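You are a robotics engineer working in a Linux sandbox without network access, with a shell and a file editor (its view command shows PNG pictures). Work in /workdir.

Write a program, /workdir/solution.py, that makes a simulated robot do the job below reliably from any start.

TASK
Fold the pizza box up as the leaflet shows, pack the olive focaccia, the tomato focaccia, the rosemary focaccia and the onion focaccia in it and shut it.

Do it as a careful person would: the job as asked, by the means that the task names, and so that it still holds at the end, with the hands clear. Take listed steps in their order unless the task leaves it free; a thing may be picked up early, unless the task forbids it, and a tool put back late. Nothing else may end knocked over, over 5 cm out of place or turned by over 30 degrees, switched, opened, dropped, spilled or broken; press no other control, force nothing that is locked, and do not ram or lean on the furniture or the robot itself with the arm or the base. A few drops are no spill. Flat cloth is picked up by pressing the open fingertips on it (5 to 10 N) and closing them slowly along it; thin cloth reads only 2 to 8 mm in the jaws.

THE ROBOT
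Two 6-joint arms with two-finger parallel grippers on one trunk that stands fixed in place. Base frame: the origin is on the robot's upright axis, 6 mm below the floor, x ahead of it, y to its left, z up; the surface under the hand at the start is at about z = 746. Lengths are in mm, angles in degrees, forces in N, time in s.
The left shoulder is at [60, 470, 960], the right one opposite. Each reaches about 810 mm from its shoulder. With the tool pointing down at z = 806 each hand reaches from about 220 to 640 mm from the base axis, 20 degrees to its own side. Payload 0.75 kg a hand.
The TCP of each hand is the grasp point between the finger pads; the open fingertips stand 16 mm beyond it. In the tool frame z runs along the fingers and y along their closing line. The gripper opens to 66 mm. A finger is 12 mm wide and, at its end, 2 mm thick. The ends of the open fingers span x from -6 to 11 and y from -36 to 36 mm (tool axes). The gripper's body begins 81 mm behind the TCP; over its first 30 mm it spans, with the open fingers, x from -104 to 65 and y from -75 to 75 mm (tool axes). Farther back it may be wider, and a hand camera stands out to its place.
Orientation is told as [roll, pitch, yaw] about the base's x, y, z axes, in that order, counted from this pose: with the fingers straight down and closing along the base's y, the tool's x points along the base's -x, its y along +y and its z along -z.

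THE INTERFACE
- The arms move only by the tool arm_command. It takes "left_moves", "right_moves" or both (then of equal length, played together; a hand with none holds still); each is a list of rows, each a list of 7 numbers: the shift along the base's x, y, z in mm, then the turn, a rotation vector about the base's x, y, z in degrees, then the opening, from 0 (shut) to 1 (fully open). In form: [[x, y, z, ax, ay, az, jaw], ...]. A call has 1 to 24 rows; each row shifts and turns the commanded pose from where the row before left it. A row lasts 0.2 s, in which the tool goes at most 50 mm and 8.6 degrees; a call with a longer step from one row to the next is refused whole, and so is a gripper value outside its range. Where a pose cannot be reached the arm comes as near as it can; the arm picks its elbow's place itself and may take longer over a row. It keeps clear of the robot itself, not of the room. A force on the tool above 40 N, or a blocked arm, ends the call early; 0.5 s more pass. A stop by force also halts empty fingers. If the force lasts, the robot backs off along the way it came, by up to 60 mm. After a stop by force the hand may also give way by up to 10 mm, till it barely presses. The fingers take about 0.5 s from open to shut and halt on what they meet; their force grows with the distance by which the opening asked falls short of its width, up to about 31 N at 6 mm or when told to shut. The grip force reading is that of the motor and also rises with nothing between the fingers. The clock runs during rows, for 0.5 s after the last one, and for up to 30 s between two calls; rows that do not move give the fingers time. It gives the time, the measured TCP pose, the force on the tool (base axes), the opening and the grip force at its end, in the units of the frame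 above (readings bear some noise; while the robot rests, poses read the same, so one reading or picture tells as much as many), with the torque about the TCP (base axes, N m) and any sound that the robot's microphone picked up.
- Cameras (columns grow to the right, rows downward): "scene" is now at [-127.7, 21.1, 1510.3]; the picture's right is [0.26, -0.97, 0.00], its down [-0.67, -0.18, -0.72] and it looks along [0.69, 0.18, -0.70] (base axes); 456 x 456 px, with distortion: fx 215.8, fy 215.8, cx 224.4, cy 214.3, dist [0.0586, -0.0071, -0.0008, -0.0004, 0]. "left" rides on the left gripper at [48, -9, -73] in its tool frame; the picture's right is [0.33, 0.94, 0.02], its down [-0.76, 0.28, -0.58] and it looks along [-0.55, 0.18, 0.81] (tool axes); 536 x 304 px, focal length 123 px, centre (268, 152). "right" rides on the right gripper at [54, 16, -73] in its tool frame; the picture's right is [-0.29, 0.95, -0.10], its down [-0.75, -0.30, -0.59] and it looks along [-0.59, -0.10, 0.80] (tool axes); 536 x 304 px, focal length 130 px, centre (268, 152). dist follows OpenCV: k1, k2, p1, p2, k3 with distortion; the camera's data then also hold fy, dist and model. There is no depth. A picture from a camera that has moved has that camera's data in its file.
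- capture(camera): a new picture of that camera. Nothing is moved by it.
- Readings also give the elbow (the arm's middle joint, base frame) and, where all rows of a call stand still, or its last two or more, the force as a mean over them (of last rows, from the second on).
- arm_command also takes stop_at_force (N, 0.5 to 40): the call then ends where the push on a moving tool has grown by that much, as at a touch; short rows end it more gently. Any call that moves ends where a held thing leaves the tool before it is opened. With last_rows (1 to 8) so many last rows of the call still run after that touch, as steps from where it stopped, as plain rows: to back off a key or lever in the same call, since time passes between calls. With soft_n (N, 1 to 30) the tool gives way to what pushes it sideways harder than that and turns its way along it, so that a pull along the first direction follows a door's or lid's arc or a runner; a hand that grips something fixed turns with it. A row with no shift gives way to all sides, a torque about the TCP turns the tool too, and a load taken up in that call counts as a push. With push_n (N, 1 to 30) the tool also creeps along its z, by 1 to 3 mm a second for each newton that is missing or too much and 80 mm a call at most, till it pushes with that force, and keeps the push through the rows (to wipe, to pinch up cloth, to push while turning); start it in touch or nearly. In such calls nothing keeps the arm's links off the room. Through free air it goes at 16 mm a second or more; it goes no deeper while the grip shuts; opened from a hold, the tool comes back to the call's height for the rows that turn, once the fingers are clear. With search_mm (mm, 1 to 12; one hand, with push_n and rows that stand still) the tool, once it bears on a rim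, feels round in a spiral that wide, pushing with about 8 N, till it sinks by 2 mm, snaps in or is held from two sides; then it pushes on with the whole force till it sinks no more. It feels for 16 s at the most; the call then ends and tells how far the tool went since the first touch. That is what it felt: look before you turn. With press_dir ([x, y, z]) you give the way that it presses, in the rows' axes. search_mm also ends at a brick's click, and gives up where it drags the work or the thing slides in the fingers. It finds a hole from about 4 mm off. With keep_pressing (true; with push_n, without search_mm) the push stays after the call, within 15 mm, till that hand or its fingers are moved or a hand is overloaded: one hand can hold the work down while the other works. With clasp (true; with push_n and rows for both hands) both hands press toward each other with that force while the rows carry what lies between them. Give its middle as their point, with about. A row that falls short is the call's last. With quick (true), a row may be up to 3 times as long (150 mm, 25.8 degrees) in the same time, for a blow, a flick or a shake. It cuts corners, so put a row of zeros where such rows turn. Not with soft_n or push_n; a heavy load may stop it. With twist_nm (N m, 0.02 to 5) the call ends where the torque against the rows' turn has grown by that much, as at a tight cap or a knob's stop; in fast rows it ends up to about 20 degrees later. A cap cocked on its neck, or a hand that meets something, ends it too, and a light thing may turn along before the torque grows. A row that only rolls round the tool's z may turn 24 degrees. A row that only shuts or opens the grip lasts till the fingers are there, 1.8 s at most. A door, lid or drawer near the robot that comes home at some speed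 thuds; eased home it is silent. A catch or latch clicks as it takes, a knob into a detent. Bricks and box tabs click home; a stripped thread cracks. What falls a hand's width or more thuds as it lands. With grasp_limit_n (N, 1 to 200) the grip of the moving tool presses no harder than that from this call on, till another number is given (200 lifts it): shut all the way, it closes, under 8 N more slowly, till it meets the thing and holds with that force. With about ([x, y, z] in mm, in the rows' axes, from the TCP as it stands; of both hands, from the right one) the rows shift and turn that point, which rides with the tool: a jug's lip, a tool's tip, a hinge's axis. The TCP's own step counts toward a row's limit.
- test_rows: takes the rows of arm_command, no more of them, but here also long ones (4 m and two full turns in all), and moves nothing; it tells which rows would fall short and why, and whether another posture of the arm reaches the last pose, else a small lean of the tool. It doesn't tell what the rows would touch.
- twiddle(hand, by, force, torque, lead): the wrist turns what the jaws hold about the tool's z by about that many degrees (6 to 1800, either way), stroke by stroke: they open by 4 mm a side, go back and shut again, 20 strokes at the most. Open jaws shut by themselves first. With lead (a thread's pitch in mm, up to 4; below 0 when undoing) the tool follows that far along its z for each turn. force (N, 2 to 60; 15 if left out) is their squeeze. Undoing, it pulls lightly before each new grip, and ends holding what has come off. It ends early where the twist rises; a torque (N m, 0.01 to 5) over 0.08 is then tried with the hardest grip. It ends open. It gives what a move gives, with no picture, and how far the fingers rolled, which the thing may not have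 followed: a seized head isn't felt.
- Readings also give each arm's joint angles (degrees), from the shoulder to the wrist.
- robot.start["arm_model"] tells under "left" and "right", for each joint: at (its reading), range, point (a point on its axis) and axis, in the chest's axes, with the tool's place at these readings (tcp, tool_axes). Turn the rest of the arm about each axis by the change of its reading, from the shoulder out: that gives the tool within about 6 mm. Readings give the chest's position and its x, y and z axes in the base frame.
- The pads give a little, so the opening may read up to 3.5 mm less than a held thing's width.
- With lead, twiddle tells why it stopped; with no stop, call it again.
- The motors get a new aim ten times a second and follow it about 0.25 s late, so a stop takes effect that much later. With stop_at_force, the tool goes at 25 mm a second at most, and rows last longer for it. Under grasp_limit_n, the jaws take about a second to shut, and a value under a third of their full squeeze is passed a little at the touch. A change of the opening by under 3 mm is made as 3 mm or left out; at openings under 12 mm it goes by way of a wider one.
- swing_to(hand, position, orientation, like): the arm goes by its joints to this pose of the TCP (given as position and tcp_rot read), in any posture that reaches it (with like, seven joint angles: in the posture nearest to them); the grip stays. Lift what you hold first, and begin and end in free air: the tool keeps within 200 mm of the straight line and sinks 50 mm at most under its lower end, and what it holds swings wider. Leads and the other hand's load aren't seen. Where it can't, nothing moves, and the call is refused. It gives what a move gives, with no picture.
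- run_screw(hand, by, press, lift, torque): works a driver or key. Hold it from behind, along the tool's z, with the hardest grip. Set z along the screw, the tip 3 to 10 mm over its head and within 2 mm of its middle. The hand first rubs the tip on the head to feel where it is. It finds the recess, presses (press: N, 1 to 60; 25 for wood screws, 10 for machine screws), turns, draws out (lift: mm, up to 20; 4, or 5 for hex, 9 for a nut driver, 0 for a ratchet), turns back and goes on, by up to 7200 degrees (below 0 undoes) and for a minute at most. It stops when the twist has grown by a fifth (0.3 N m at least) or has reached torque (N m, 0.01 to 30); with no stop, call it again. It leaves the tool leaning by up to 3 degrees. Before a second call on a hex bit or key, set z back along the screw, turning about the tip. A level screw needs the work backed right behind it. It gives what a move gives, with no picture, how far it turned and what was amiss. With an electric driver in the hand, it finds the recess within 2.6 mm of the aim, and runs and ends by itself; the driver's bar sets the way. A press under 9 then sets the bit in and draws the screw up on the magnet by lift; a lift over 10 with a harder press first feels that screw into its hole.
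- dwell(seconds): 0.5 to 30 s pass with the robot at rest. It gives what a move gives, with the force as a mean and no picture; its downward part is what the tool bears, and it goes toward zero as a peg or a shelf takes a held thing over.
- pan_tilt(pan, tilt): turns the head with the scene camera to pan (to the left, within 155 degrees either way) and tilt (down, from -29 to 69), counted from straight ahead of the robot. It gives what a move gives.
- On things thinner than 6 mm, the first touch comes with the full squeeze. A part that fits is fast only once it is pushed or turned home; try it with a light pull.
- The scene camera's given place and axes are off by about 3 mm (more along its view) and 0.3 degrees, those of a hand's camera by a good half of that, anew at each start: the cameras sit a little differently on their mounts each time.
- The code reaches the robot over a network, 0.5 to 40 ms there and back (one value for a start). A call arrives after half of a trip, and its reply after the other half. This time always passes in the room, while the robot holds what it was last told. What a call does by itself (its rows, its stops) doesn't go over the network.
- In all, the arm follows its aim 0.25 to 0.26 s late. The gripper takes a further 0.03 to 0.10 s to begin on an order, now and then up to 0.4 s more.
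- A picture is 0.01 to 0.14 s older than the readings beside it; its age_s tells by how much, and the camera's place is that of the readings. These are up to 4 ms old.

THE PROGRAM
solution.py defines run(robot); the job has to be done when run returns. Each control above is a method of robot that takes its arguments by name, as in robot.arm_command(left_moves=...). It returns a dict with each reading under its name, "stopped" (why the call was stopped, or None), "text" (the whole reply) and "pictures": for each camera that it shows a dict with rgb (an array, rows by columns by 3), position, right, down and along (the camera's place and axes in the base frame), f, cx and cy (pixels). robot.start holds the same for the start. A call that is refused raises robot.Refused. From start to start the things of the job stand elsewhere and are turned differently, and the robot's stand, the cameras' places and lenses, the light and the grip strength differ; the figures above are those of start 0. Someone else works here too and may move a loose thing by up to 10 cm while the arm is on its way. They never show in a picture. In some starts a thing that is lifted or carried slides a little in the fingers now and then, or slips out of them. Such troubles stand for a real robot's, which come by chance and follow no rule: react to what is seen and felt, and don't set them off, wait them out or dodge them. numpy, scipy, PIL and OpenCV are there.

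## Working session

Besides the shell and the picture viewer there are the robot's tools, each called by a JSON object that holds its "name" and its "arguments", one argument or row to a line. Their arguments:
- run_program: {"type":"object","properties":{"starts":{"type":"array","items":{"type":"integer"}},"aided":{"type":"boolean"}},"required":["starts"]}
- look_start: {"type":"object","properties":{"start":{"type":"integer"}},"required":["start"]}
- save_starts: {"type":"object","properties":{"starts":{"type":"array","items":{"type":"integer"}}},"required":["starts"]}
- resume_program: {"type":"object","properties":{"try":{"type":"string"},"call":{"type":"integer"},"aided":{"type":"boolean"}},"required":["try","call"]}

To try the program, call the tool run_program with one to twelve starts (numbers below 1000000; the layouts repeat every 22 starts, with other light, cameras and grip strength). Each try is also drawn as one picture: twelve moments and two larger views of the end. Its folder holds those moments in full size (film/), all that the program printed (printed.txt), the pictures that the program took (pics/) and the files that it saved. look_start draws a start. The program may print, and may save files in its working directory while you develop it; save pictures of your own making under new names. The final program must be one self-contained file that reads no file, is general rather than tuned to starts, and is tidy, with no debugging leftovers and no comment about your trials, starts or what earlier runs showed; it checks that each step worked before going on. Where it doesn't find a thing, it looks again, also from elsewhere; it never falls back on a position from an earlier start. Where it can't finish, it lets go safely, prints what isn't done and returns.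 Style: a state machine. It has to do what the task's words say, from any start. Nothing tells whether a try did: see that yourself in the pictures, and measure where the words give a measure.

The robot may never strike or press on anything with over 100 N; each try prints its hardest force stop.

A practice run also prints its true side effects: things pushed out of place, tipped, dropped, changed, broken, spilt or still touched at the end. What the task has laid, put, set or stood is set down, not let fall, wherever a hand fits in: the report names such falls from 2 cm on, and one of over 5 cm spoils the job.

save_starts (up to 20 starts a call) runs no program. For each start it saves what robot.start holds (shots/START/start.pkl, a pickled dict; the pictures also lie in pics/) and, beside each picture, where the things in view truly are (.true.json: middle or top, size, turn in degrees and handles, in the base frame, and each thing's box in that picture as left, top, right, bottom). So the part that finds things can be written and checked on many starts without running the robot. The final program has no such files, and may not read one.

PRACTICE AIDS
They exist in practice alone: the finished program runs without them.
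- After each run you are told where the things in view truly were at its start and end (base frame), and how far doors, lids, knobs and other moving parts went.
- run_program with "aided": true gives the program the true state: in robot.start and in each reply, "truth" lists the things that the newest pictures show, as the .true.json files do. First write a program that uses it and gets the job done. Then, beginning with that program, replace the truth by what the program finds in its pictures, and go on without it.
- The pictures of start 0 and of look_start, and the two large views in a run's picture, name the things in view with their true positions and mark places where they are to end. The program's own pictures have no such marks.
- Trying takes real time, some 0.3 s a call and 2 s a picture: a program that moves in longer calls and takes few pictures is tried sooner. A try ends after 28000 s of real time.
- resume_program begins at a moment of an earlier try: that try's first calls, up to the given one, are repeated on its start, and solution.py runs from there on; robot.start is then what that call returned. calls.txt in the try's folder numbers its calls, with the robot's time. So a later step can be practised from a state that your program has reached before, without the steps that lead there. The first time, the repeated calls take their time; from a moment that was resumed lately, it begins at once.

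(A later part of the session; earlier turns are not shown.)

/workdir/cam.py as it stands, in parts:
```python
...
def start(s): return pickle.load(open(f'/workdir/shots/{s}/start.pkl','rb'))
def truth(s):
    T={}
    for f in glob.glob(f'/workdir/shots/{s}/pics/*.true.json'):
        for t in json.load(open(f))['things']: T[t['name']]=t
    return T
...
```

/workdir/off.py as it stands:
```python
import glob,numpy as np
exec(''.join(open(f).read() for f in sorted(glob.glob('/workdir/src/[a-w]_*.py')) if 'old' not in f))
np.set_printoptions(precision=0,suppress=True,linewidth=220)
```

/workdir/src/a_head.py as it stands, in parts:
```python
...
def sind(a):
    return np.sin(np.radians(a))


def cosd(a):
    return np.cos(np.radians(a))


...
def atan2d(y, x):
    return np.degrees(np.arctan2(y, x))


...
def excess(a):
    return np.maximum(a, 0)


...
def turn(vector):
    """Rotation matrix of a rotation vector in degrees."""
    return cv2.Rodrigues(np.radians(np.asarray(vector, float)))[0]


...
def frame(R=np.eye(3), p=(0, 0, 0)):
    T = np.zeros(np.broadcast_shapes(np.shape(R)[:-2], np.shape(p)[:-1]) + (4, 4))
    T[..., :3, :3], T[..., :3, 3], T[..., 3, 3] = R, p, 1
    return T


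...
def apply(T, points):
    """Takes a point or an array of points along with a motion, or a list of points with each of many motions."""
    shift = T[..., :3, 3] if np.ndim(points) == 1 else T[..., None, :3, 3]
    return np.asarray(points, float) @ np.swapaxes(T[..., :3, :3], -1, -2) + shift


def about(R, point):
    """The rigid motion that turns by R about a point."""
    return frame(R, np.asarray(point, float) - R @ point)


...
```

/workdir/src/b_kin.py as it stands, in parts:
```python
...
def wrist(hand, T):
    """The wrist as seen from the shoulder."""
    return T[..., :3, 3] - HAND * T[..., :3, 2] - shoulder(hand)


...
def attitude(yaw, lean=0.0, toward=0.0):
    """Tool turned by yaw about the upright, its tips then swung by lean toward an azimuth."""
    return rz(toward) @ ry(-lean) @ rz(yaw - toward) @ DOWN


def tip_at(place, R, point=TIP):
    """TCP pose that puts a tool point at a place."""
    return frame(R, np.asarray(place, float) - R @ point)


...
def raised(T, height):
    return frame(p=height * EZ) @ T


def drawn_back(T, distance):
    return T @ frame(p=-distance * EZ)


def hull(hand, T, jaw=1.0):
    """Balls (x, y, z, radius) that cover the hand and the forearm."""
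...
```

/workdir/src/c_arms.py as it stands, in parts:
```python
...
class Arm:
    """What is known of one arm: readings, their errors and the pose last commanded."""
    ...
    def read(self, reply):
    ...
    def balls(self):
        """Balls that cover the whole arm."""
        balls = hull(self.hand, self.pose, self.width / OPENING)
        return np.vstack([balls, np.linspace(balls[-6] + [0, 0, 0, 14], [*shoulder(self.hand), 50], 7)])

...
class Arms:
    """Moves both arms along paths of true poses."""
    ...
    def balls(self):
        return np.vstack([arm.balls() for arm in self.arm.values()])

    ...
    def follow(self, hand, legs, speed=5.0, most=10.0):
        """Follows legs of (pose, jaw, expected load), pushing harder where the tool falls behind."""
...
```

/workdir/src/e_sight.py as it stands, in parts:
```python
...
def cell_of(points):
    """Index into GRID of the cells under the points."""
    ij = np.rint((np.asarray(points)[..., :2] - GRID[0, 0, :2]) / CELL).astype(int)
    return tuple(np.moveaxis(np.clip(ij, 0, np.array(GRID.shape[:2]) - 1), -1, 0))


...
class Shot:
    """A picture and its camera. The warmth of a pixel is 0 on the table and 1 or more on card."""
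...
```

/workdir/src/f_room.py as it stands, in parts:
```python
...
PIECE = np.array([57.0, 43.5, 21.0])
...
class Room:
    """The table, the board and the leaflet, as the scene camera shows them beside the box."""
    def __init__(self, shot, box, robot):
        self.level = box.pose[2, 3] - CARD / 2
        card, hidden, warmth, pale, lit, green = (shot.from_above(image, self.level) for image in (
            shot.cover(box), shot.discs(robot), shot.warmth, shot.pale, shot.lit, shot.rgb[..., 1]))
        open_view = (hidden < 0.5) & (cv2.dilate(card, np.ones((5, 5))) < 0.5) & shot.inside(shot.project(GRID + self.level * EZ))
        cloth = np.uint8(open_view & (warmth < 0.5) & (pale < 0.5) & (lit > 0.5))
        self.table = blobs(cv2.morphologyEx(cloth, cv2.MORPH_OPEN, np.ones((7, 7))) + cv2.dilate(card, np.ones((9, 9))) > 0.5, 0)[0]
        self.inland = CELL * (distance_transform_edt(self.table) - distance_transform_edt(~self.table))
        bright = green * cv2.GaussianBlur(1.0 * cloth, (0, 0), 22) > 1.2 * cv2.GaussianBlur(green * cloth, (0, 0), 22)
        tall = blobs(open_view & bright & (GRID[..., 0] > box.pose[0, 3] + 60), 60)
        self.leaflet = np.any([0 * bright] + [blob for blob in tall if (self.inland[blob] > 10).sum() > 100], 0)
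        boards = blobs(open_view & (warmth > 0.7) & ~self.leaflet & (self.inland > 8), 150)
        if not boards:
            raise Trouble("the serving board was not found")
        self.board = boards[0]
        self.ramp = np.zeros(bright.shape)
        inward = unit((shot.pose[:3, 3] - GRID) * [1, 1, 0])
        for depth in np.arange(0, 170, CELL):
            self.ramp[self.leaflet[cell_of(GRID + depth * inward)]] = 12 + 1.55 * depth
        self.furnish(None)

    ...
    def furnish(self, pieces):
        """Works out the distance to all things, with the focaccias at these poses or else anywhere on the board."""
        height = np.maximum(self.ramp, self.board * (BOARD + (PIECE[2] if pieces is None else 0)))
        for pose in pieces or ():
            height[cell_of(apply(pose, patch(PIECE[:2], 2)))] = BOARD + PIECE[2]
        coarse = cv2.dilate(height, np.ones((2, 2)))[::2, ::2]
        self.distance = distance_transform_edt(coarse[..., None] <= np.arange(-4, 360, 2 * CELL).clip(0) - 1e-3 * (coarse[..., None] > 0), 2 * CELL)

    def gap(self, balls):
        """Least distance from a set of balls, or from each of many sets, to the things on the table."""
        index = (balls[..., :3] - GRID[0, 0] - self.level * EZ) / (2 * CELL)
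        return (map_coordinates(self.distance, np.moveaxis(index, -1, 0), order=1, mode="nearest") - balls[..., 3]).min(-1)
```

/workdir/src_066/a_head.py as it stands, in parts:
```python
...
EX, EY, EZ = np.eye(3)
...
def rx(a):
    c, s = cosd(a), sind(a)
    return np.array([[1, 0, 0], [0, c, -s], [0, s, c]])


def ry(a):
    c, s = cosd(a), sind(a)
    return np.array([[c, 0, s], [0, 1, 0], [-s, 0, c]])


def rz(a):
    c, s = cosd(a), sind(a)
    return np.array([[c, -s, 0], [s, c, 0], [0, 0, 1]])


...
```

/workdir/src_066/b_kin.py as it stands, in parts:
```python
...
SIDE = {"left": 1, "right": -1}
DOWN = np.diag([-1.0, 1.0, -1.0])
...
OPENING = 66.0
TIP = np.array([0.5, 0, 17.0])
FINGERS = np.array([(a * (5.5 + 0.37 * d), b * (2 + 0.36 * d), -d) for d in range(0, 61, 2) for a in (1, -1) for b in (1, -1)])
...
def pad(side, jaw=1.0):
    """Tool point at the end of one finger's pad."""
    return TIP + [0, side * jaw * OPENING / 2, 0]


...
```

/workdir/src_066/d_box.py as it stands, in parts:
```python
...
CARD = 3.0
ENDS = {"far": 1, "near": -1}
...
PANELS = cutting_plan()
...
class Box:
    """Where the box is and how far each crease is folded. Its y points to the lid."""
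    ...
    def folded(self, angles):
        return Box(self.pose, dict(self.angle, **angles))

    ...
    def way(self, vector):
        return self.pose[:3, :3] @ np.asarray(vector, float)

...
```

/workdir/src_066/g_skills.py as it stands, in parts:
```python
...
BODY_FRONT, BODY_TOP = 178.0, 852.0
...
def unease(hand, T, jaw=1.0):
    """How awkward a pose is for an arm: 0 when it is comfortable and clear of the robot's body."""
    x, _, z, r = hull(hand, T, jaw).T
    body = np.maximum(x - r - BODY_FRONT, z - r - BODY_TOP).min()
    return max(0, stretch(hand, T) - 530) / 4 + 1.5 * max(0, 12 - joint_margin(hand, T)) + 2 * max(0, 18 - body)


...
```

View /workdir/pics/m.png

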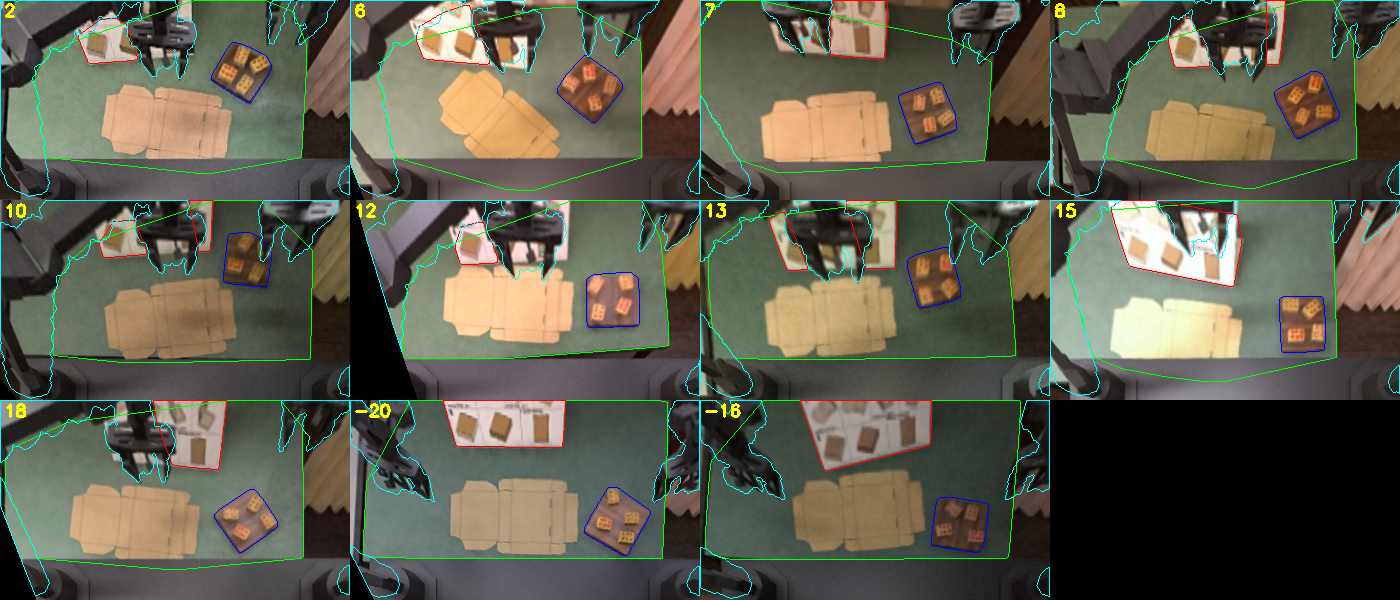

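```bash
cd /workdir && sed -i 's/if (self.inland\[blob\] > 10).sum() > 100\], 0)/if blob[-10:].any() and self.inland[blob].max() > 25], 0)/' src/f_room.py && git mv 2>/dev/null; rm src/g_skills.py; cat > src/g_strokes.py <<'E'


# ---------------------------------------------------------------- where the hands go to work the card
# A stroke maps the progress of a fold to the tool's pose, its opening and the load that it has to exert.

CREASE_MOMENT = 1.72
SIDE_HEIGHT = 48.3
GRIP_LEANS = (12, 18, 24, 6)
SLOTS = ((37, 39), (-37, 39), (37, -32), (-37, -32))


def legs(stroke, stops):
    """Cuts a stroke at the stops into legs for Arms.follow."""
    return [[stroke(t) for t in ((a + b) / 2, b)] for a, b in zip(stops, stops[1:])]


def prying_tool(name):
    """The left tool's attitude with one pad facing the edge of a side, and that pad."""
    out = PANELS[name].out
    R = attitude(90, 8, atan2d(-out[1], -out[0]))
    return R, pad(np.sign(R[:, 1] @ out))


def prying_pose(box, name, place):
    return box.pose @ tip_at(place, *prying_tool(name))


def side_stroke(box, name, crease, angle):
    """A pad pushes a side over."""
    out = PANELS[name].out
    ray, across = out * cosd(angle) + EZ * sind(angle), EZ * cosd(angle) - out * sind(angle)
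    if angle < 82:
        height = np.clip(SIDE_HEIGHT * sind(angle) - 14, 2, 34)
        place = SIDE_HEIGHT * ray - (SIDE_HEIGHT * sind(angle) - height) * (EZ + 0.14 * out)
        load = 6 * across - np.clip((65 - angle) / 6, 0, 6) * ray
    else:
        place, load = 35 * ray, 7.5 * across
    return prying_pose(box, name, crease + place - CARD / 2 * across + 25 * EY), 1.0, box.way(load)


def ear_pose(box, name, R, angle, off=0.0):
    """The shut fingers, in attitude R, lie against the outer face of an ear."""
    panel, T = PANELS[name], box.folded({name: angle}).place(name)
    flank = FINGERS @ R.T
    flank = flank[flank[:, 2] < 24] @ T[:3, :3]
    radius = np.clip(42 - np.average(flank @ panel.out, weights=np.exp(flank[:, 2] / 2)), 30, 56)
    place = panel.crease + radius * panel.out - 4 * np.sign(panel.crease[0]) * EX - (CARD / 2 + flank[:, 2].max() + off) * EZ
    return tip_at(apply(T, place), R)


def tipping_stroke(box, end, angle):
    """A grip on a side swings the base up about the front crease."""
    swing = about(rx(angle), PANELS["front"].crease)
    pose = tip_at(apply(swing, [104 * end, 55, 24]), rx(0.45 * angle - 15) @ attitude(90, 6, 90 + 90 * end))
    return box.pose @ pose, 0.0, box.way(min(4, angle / 4) * swing[:3, 2])


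def hooking_stroke(box, slope):
    """A grip on the inner wall, down to the front wall's top crease, stands it at a slope."""
    root = apply(about(rx(-22), PANELS["front"].crease), PANELS["top"].crease)
    return box.pose @ tip_at(root, rx(90 - slope) @ ry(-8) @ DOWN), 0.0, -5 * EZ


def rolling_stroke(box, lean, front, slope=0.0):
    """The outer finger raises the front wall; the inner one rolls the inner wall over to a slope."""
    ray, across = EZ * sind(front) - EY * cosd(front), EY * sind(front) + EZ * cosd(front)
    tilt, width, load = 48.0, OPENING, 5 * across
    outer = (PANELS["front"].crease - 10 * EX + np.interp(slope, [180, 235], [38, 24]) * ray
             - (CARD / 2 + 14 * max(0, sind(90 - tilt - front))) * across)
    if slope:
        rolled = Box(np.eye(4), {"front": front, "top": min(88, slope - front - 8), "inner": max(8, slope - front - 88)})
        span = apply(rolled.place("inner"), [-10, -167, -CARD / 2]) - outer
        tilt, width = max(0, atan2d(span[2], span[1])), np.linalg.norm(span)
        load = np.interp(slope, [150, 185], [5, 0]) * EY - np.interp(slope, [150, 195], [0, 12]) * EZ
    jaw = width / OPENING
    return box.pose @ tip_at(outer, rx(tilt) @ ry(-lean) @ DOWN, pad(-1, jaw)), jaw, box.way(load)


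def front_grip(box, lean, width=10.0, rock=0.0):
    """The rolled front wall is between the fingers."""
    return box.pose @ tip_at([-10, -83 + width / 2, 15], rx(rock) @ ry(-lean) @ DOWN)


def raising_pose(box, slope):
    """The lower finger is behind the end of the lid, which rises to a slope in one with the back wall."""
    place = apply(about(rx(slope), PANELS["back"].crease), [0, 298, -CARD / 2 - 24 * max(0, sind(45 - slope))])
    return box.pose @ tip_at(place, rx(np.clip(slope, 45, 75) - 90) @ DOWN, pad(1))


def rim_pose(box, name, twist, out, up, point=TIP):
    """The tool is twisted about the crease of a wing or the flap, with one of its points out and up from there."""
    panel = PANELS[name]
    place = panel.crease + abs(panel.out[0]) * 34 * EY + out * panel.out + up * EZ
    R = turn(twist * np.cross(panel.out, EZ)) @ rz(min(4, -15 * panel.out[0])) @ rx(-90) @ DOWN
    return box.place("lid") @ tip_at(place, R, point)


def twisting_pose(box, name, angle):
    """A grip holds a wing or the flap at an angle; for the flap the lid dips to spare the wrist."""
    radius, dip = (10, box.angle["back"] - 16) if name == "flap" else (25, 0)
    lowered = box.folded({"back": box.angle["back"] - dip * np.interp(angle, [70, 124], [0, 1])})
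    return rim_pose(lowered, name, angle, radius * cosd(angle), radius * sind(angle))


def flattening_pose(box, name, twist, inward, jaw=1.0, below=3.0):
    """One finger is under the lid and the other outside a standing wing."""
    return rim_pose(box, name, -twist, -inward, -below - 5 * sind(twist), pad(1, jaw))


def closing_stroke(box, slope):
    """The front finger leads the lid shut while the other backs the box."""
    T = box.folded({"back": min(slope, 90), "lid": max(0, slope - 90)}).place("lid")
    lean = np.interp(slope, [40, 90, 136, 162, 180], [62, 47, 45, 28, 20])
    along = np.interp(slope, [40, 95, 136], [132, 85, (OPENING * cosd(lean) - 1) / -cosd(max(slope, 136))])
    place = apply(T, [-25, 129.7 + along, -CARD / 2 - np.interp(slope, [40, 70, 150], [8, 2, 1])])
    return tip_at(place, box.pose[:3, :3] @ rx(-lean) @ DOWN, pad(-1)), 1.0, np.interp(slope, [40, 125], [0, 5]) * T[:3, 2]


def fence_pose(box, x, y, z, lean=42):
    """The right hand leans in from the front, under the closing lid."""
    return box.pose @ tip_at([x, y, z], attitude(-90, lean, 90))


def piece_grip(piece, pitch, roll=0.0):
    """The fingers are on the long sides of a focaccia, their tips swung by pitch toward its x and by roll toward its y."""
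    depth = PIECE[2] / 2 - 3.5 - 5 * abs(sind(pitch)) - 25 * abs(sind(roll))
    return piece @ tip_at([depth * sind(pitch), 0, -depth], rx(roll) @ ry(-pitch) @ DOWN)


def slot_pose(box, slot):
    return box.pose @ frame(rz(90), [*slot, (CARD + PIECE[2]) / 2])


def slot_pitches(slot):
    """How far the fingers can lean in a slot without touching the front wall."""
    return (0, 5, 10, 15) + (21, 27) * (slot[1] > 0)


def viewing_pose(target, R, distance):
    """The hand's camera sees the target from a distance, clear of the fingers."""
    return tip_at(target, R, np.array([48 + 0.1 * distance, 0, distance - 73]))
E
cat > src/h_plan.py <<'E'


# ---------------------------------------------------------------- the leaflet's steps and where to do them

Step = collections.namedtuple("Step", "name skill part result")
STEPS = [
    *[Step(f"raising the {end} side", "fold_side", f"{end} side", {f"{end} side": 83}) for end in ENDS],
    *[Step(f"folding in the {end} front ear", "fold_front_ear", f"{end} front ear", {f"{end} front ear": 85}) for end in ENDS],
    Step("creasing the front wall", "crease_front", None, {"front": 33, "top": 12}),
    Step("bending up the inner wall", "hook_inner", None, {"front": 17, "top": 40, "inner": 40}),
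    Step("rolling the front wall over", "roll_inner", None,
         {"front": 90, "top": 85, "inner": 95, **{f"{end} {part}": 90 for end in ENDS for part in ("side", "front ear")}}),
    *[Step(f"folding in the {end} back ear", "fold_back_ear", f"{end} back ear", {f"{end} back ear": 93}) for end in ENDS],
    Step("raising the back wall", "raise_back", None, {"back": 39}),
    *[Step(f"folding in the {end} wing", "fold_wing", f"{end} wing", {f"{end} wing": 99}) for end in ENDS],
    Step("folding in the flap", "fold_flap", None, {"flap": 69, "back": 33}),
    Step("packing the focaccias", "pack", None, {}),
    Step("shutting the lid", "shut_lid", None, {"back": 88, "lid": 92, "flap": 87}),
]
PLACES = np.array([frame(rz(yaw), [x, y, 0]) for x in range(290, 471, 15) for y in range(-20, 291, 15) for yaw in range(-28, 29, 7)])
SHIFT_COST = 30.0


def pressing(hand, *spots):
    """Ways for shut fingers to press on points of the box."""
    return hand, 0.0, [[tip_at(spot, attitude(-55 * SIDE[hand], lean, -55 * SIDE[hand])) for spot in spots] for lean in (5, 20, 35)]


def reaches(box, step):
    """The reaches that a step needs, each as a hand, its opening and several ways to do it, given by their poses."""
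    part = step.part
    holding = "right", 0.6, [[front_grip(box, lean)] for lean in GRIP_LEANS]
    if step.skill == "fold_side":
        crease, out = PANELS[part].crease, PANELS[part].out
        poses = [prying_pose(box, part, crease + 60 * out)] + [side_stroke(box, part, crease, a)[0] for a in (60, 152)]
        return [("left", 1.0, [poses]), pressing("right", -25 * out - 45 * EY)]
    if step.skill == "fold_front_ear":
        end = np.sign(PANELS[part].crease[0])
        return [pressing("left", (0, 35, 0)), pressing("right", (122 * end, -120, 20), (82 * end, -40, 20))]
    if step.skill == "crease_front":
        return [("left", 1.0, [[tipping_stroke(box, end, a)[0] for a in (0, 72)] for end in (1, -1)]), pressing("right", (0, -99, 0))]
    if step.skill == "hook_inner":
        return [("left", 1.0, [[frame(p=-17 * EY) @ hooking_stroke(box, 88)[0], hooking_stroke(box, 145)[0]]])]
    if step.skill == "roll_inner":
        return [pressing("left", (0, 35, 0)),
                ("right", 1.0, [[frame(p=-18 * EY) @ rolling_stroke(box, lean, box.angle["front"])[0],
                                 rolling_stroke(box, lean, 85, 235)[0]] for lean in GRIP_LEANS])]
    if step.skill == "fold_back_ear":
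        end = np.sign(PANELS[part].crease[0])
        return [holding, pressing("left", (122 * end, 120, 20), (85 * end, 40, 20))]
    if step.skill == "raise_back":
        return [holding, ("left", 1.0, [[frame(p=45 * EY) @ drawn_back(raising_pose(box, 8), 45), raising_pose(box, 103)]])]
    if step.skill == "fold_wing":
        poses = [drawn_back(twisting_pose(box, part, a), d) for a, d in ((0, 70), (0, 0), (124, 0), (72, 70))]
        return [holding, ("left", 1.0, [poses + [drawn_back(flattening_pose(box, part, 30, 14), 90), flattening_pose(box, part, 41, 63)]])]
    if step.skill == "fold_flap":
        return [holding, ("left", 1.0, [[drawn_back(twisting_pose(box, "flap", a), d) for a, d in ((0, 70), (124, 0), (72, 70))]])]
    if step.skill == "pack":
        return [("right", 0.8, [[piece_grip(slot_pose(box, slot), pitch)] for pitch in slot_pitches(slot)]) for slot in SLOTS[::2]]
    return [("left", 1.0, [[closing_stroke(box, slope)[0] for slope in (28, 90, 180)]]),
            ("right", 1.0, [[fence_pose(box, -101.5, -43, 46, 52), fence_pose(box, -20, -108, 40), fence_pose(box, -20, -70, 62)]])]


def awkwardness(room, hand, T, jaw=1.0):
    return unease(hand, T, jaw) + 1.5 * excess(14 - room.gap(hull(hand, T, jaw)))


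def place_costs(room, number, places):
    """How ill each of the places of the box suits a step."""
    step, places = STEPS[number], raised(places, room.level + CARD / 2)
    box = Box(np.eye(4), {name: angle for done in STEPS[:number] for name, angle in done.result.items()})
    costs = [awkwardness(room, hand, places[:, None, None] @ np.array(ways), jaw).max(2).min(1) for hand, jaw, ways in reaches(box, step)]
    rim = box.balls()[::2, :3]
    points = apply(places, rim)
    costs.append(1.5 * excess(18 - room.gap(np.insert(points, 3, 0, -1))))
    costs.append(excess(np.where(rim[:, 2] > 8, BODY_FRONT + 25, BODY_FRONT - 35) - points[..., 0]).max(1))
    feet = [(x, y, 0) for x in (-90, 90) for y in (-80, 80)] + ([180 * PANELS[step.part].out] if step.skill == "fold_side" else [])
    costs.append(excess(-room.inland[cell_of(apply(places, feet))]).max(1))
    return (np.array(costs) ** 3).sum(0) / 50


class Planner:
    """Chooses the places for the box so that the steps are easy and it is seldom shifted."""

    def __init__(self, room):
        self.room = room
        self.costs = functools.cache(lambda number: place_costs(room, number, PLACES))

    def better_place(self, number, pose):
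        """Where to shift the box before a step, or None if it can stay."""
        here, ahead = raised(pose, -pose[2, 3])[None], 0.0
        for later in range(len(STEPS) - 1, number - 1, -1):
            total = np.r_[self.costs(later), place_costs(self.room, later, here)] + ahead
            ahead = np.minimum(total, total[:-1].min() + SHIFT_COST)
        return raised(PLACES[total[:-1].argmin()], pose[2, 3]) if total[-1] > ahead[-1] else None
E
cat > plan0.py <<'E'
from cam import *
import time,sys
exec(open('/workdir/off.py').read())
TP=pickle.load(open('/workdir/true_poses.pkl','rb'))
for s in map(int,sys.argv[1:]):
    st=start(s);c,y=TP[s];b=Box(frame(rz(np.degrees(y)),c));sh=Shot('scene',st['pictures']['scene'],None,c[2])
    R=Room(sh,b,np.vstack([Arm(h,st).balls() for h in SIDE]))
    R.furnish([frame(rz(t['yaw']),t['centre']) for n,t in truth(s).items() if n.endswith('focaccia') and 'goal' not in n])
    P=Planner(R);T=b.pose;t=time.time();o=f'{s}:'
    for k in range(len(STEPS)):
        N=P.better_place(k,T)
        if N is not None: T=N;o+=f' ({T[0,3]:.0f},{T[1,3]:.0f},{atan2d(T[1,0],T[0,0]):.0f})'
        o+=f' {(50*place_costs(R,k,raised(T,-T[2,3])[None])[0])**(1/3):.0f}'
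    print(o,f'[{time.time()-t:.0f}s]',flush=True)
E
(python3 plan0.py 0 1 2 3 4 5 6 7 8 9 10 > a.txt &  python3 plan0.py 11 12 13 14 15 16 17 18 19 20 21 > b.txt; wait); cat a.txt b.txt
```

```text
0: (335,205,14) 12 (395,115,-28) 27 (350,190,-28) 25 (365,235,21) 8 (320,235,-7) 4 0 (320,160,7) 12 10 (380,115,-7) 13 (365,115,0) 7 7 7 7 (305,70,0) 27 (395,190,-7) 2 [4s]
1: 1 (410,145,0) 20 (320,115,0) 0 (410,190,7) 4 4 5 (380,100,-7) 4 4 4 (320,25,-7) 1 1 1 1 1 (365,40,7) 0 [5s]
2: (320,130,7) 0 (425,85,-7) 0 4 0 (365,115,-28) 0 0 (395,55,0) 0 0 0 0 1 0 0 (365,-20,7) 0 0 [3s]
3: (320,130,7) 0 (395,-5,-28) 27 (335,130,-7) 0 (410,190,7) 5 5 5 (365,100,-14) 9 7 7 (320,40,-7) 0 0 3 0 1 (365,70,7) 0 [3s]
4: (365,145,21) 0 (425,40,-7) 0 0 0 (365,115,-28) 0 0 (410,70,7) 0 0 0 0 0 0 0 (410,10,-21) 5 5 [4s]
5: (320,145,7) 0 (395,145,-28) 14 (365,130,-28) 2 (410,190,7) 4 4 5 (380,100,-7) 5 4 4 (320,55,-7) 3 3 3 3 5 (380,130,0) 0 [4s]
6: (320,130,7) 0 (410,130,-14) 4 (320,100,0) 0 (410,190,7) 4 5 5 (410,85,7) 3 1 1 1 1 (335,-5,-28) 0 0 0 (365,25,7) 0 [3s]
7: 9 (395,55,-28) 27 (305,160,0) 10 (410,190,7) 4 4 (320,145,0) 0 8 (395,85,0) 4 4 4 4 4 (305,70,0) 2 7 (395,175,-7) 0 [3s]
8: (320,130,7) 0 (425,85,-7) 0 4 0 (365,85,-21) 0 8 5 5 5 5 (380,-20,0) 0 0 0 0 0 [3s]
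9: (320,130,7) 0 (395,55,-28) 0 0 (410,190,7) 4 5 5 (395,55,0) 0 0 0 0 1 0 0 (365,-20,7) 0 0 [3s]
10: (320,130,7) 0 (425,40,-7) 0 0 0 (365,85,-21) 0 8 5 5 5 5 (380,-20,0) 0 0 0 0 0 [4s]
11: (320,130,7) 0 (425,55,-7) 0 0 0 (365,85,-21) 0 8 7 5 5 5 (380,-5,0) 0 3 0 3 3 [3s]
12: (320,130,7) 0 (425,40,0) 0 0 0 (365,85,-21) 0 8 5 5 5 5 (380,-20,0) 0 0 0 0 0 [3s]
13: 9 (395,115,-28) 0 1 (410,190,7) 4 4 5 (395,85,0) 1 1 1 1 2 1 (365,10,7) 0 6 0 [3s]
14: (320,130,7) 0 (425,10,-7) 0 0 0 (365,85,-21) 0 8 5 5 5 5 (380,-20,0) 0 0 0 0 5 [3s]
15: (320,130,7) 0 (410,85,0) 22 (380,70,7) 0 0 (365,175,-14) 0 0 (395,85,0) 1 1 1 (365,40,7) 0 0 (320,-20,-7) 0 0 0 (365,115,7) 0 [4s]
16: (320,130,7) 0 (425,55,-7) 0 0 0 (365,115,-28) 0 0 (410,70,7) 1 0 0 0 0 0 0 (410,-5,-21) 3 1 [4s]
17: 8 (425,-5,-14) 0 0 0 (365,115,-28) 0 0 (395,-5,0) 0 0 0 10 2 0 0 6 5 [4s]
18: 5 (410,130,-21) 7 9 (410,190,7) 4 4 5 (380,85,-14) 4 3 3 (320,40,-7) 0 0 0 0 1 (395,130,-7) 0 [3s]
19: 2 (425,85,-7) 0 4 0 (365,85,-21) 3 8 5 5 5 5 (380,-5,0) 0 0 0 3 5 [3s]
20: (320,130,7) 0 (425,40,-7) 0 0 0 (365,85,-21) 0 8 5 5 5 5 (380,10,0) 0 1 0 6 6 [3s]
21: 11 (425,55,-7) 0 0 0 (365,85,-21) 0 8 5 5 5 5 (380,-20,0) 0 0 0 0 2 [4s]
```

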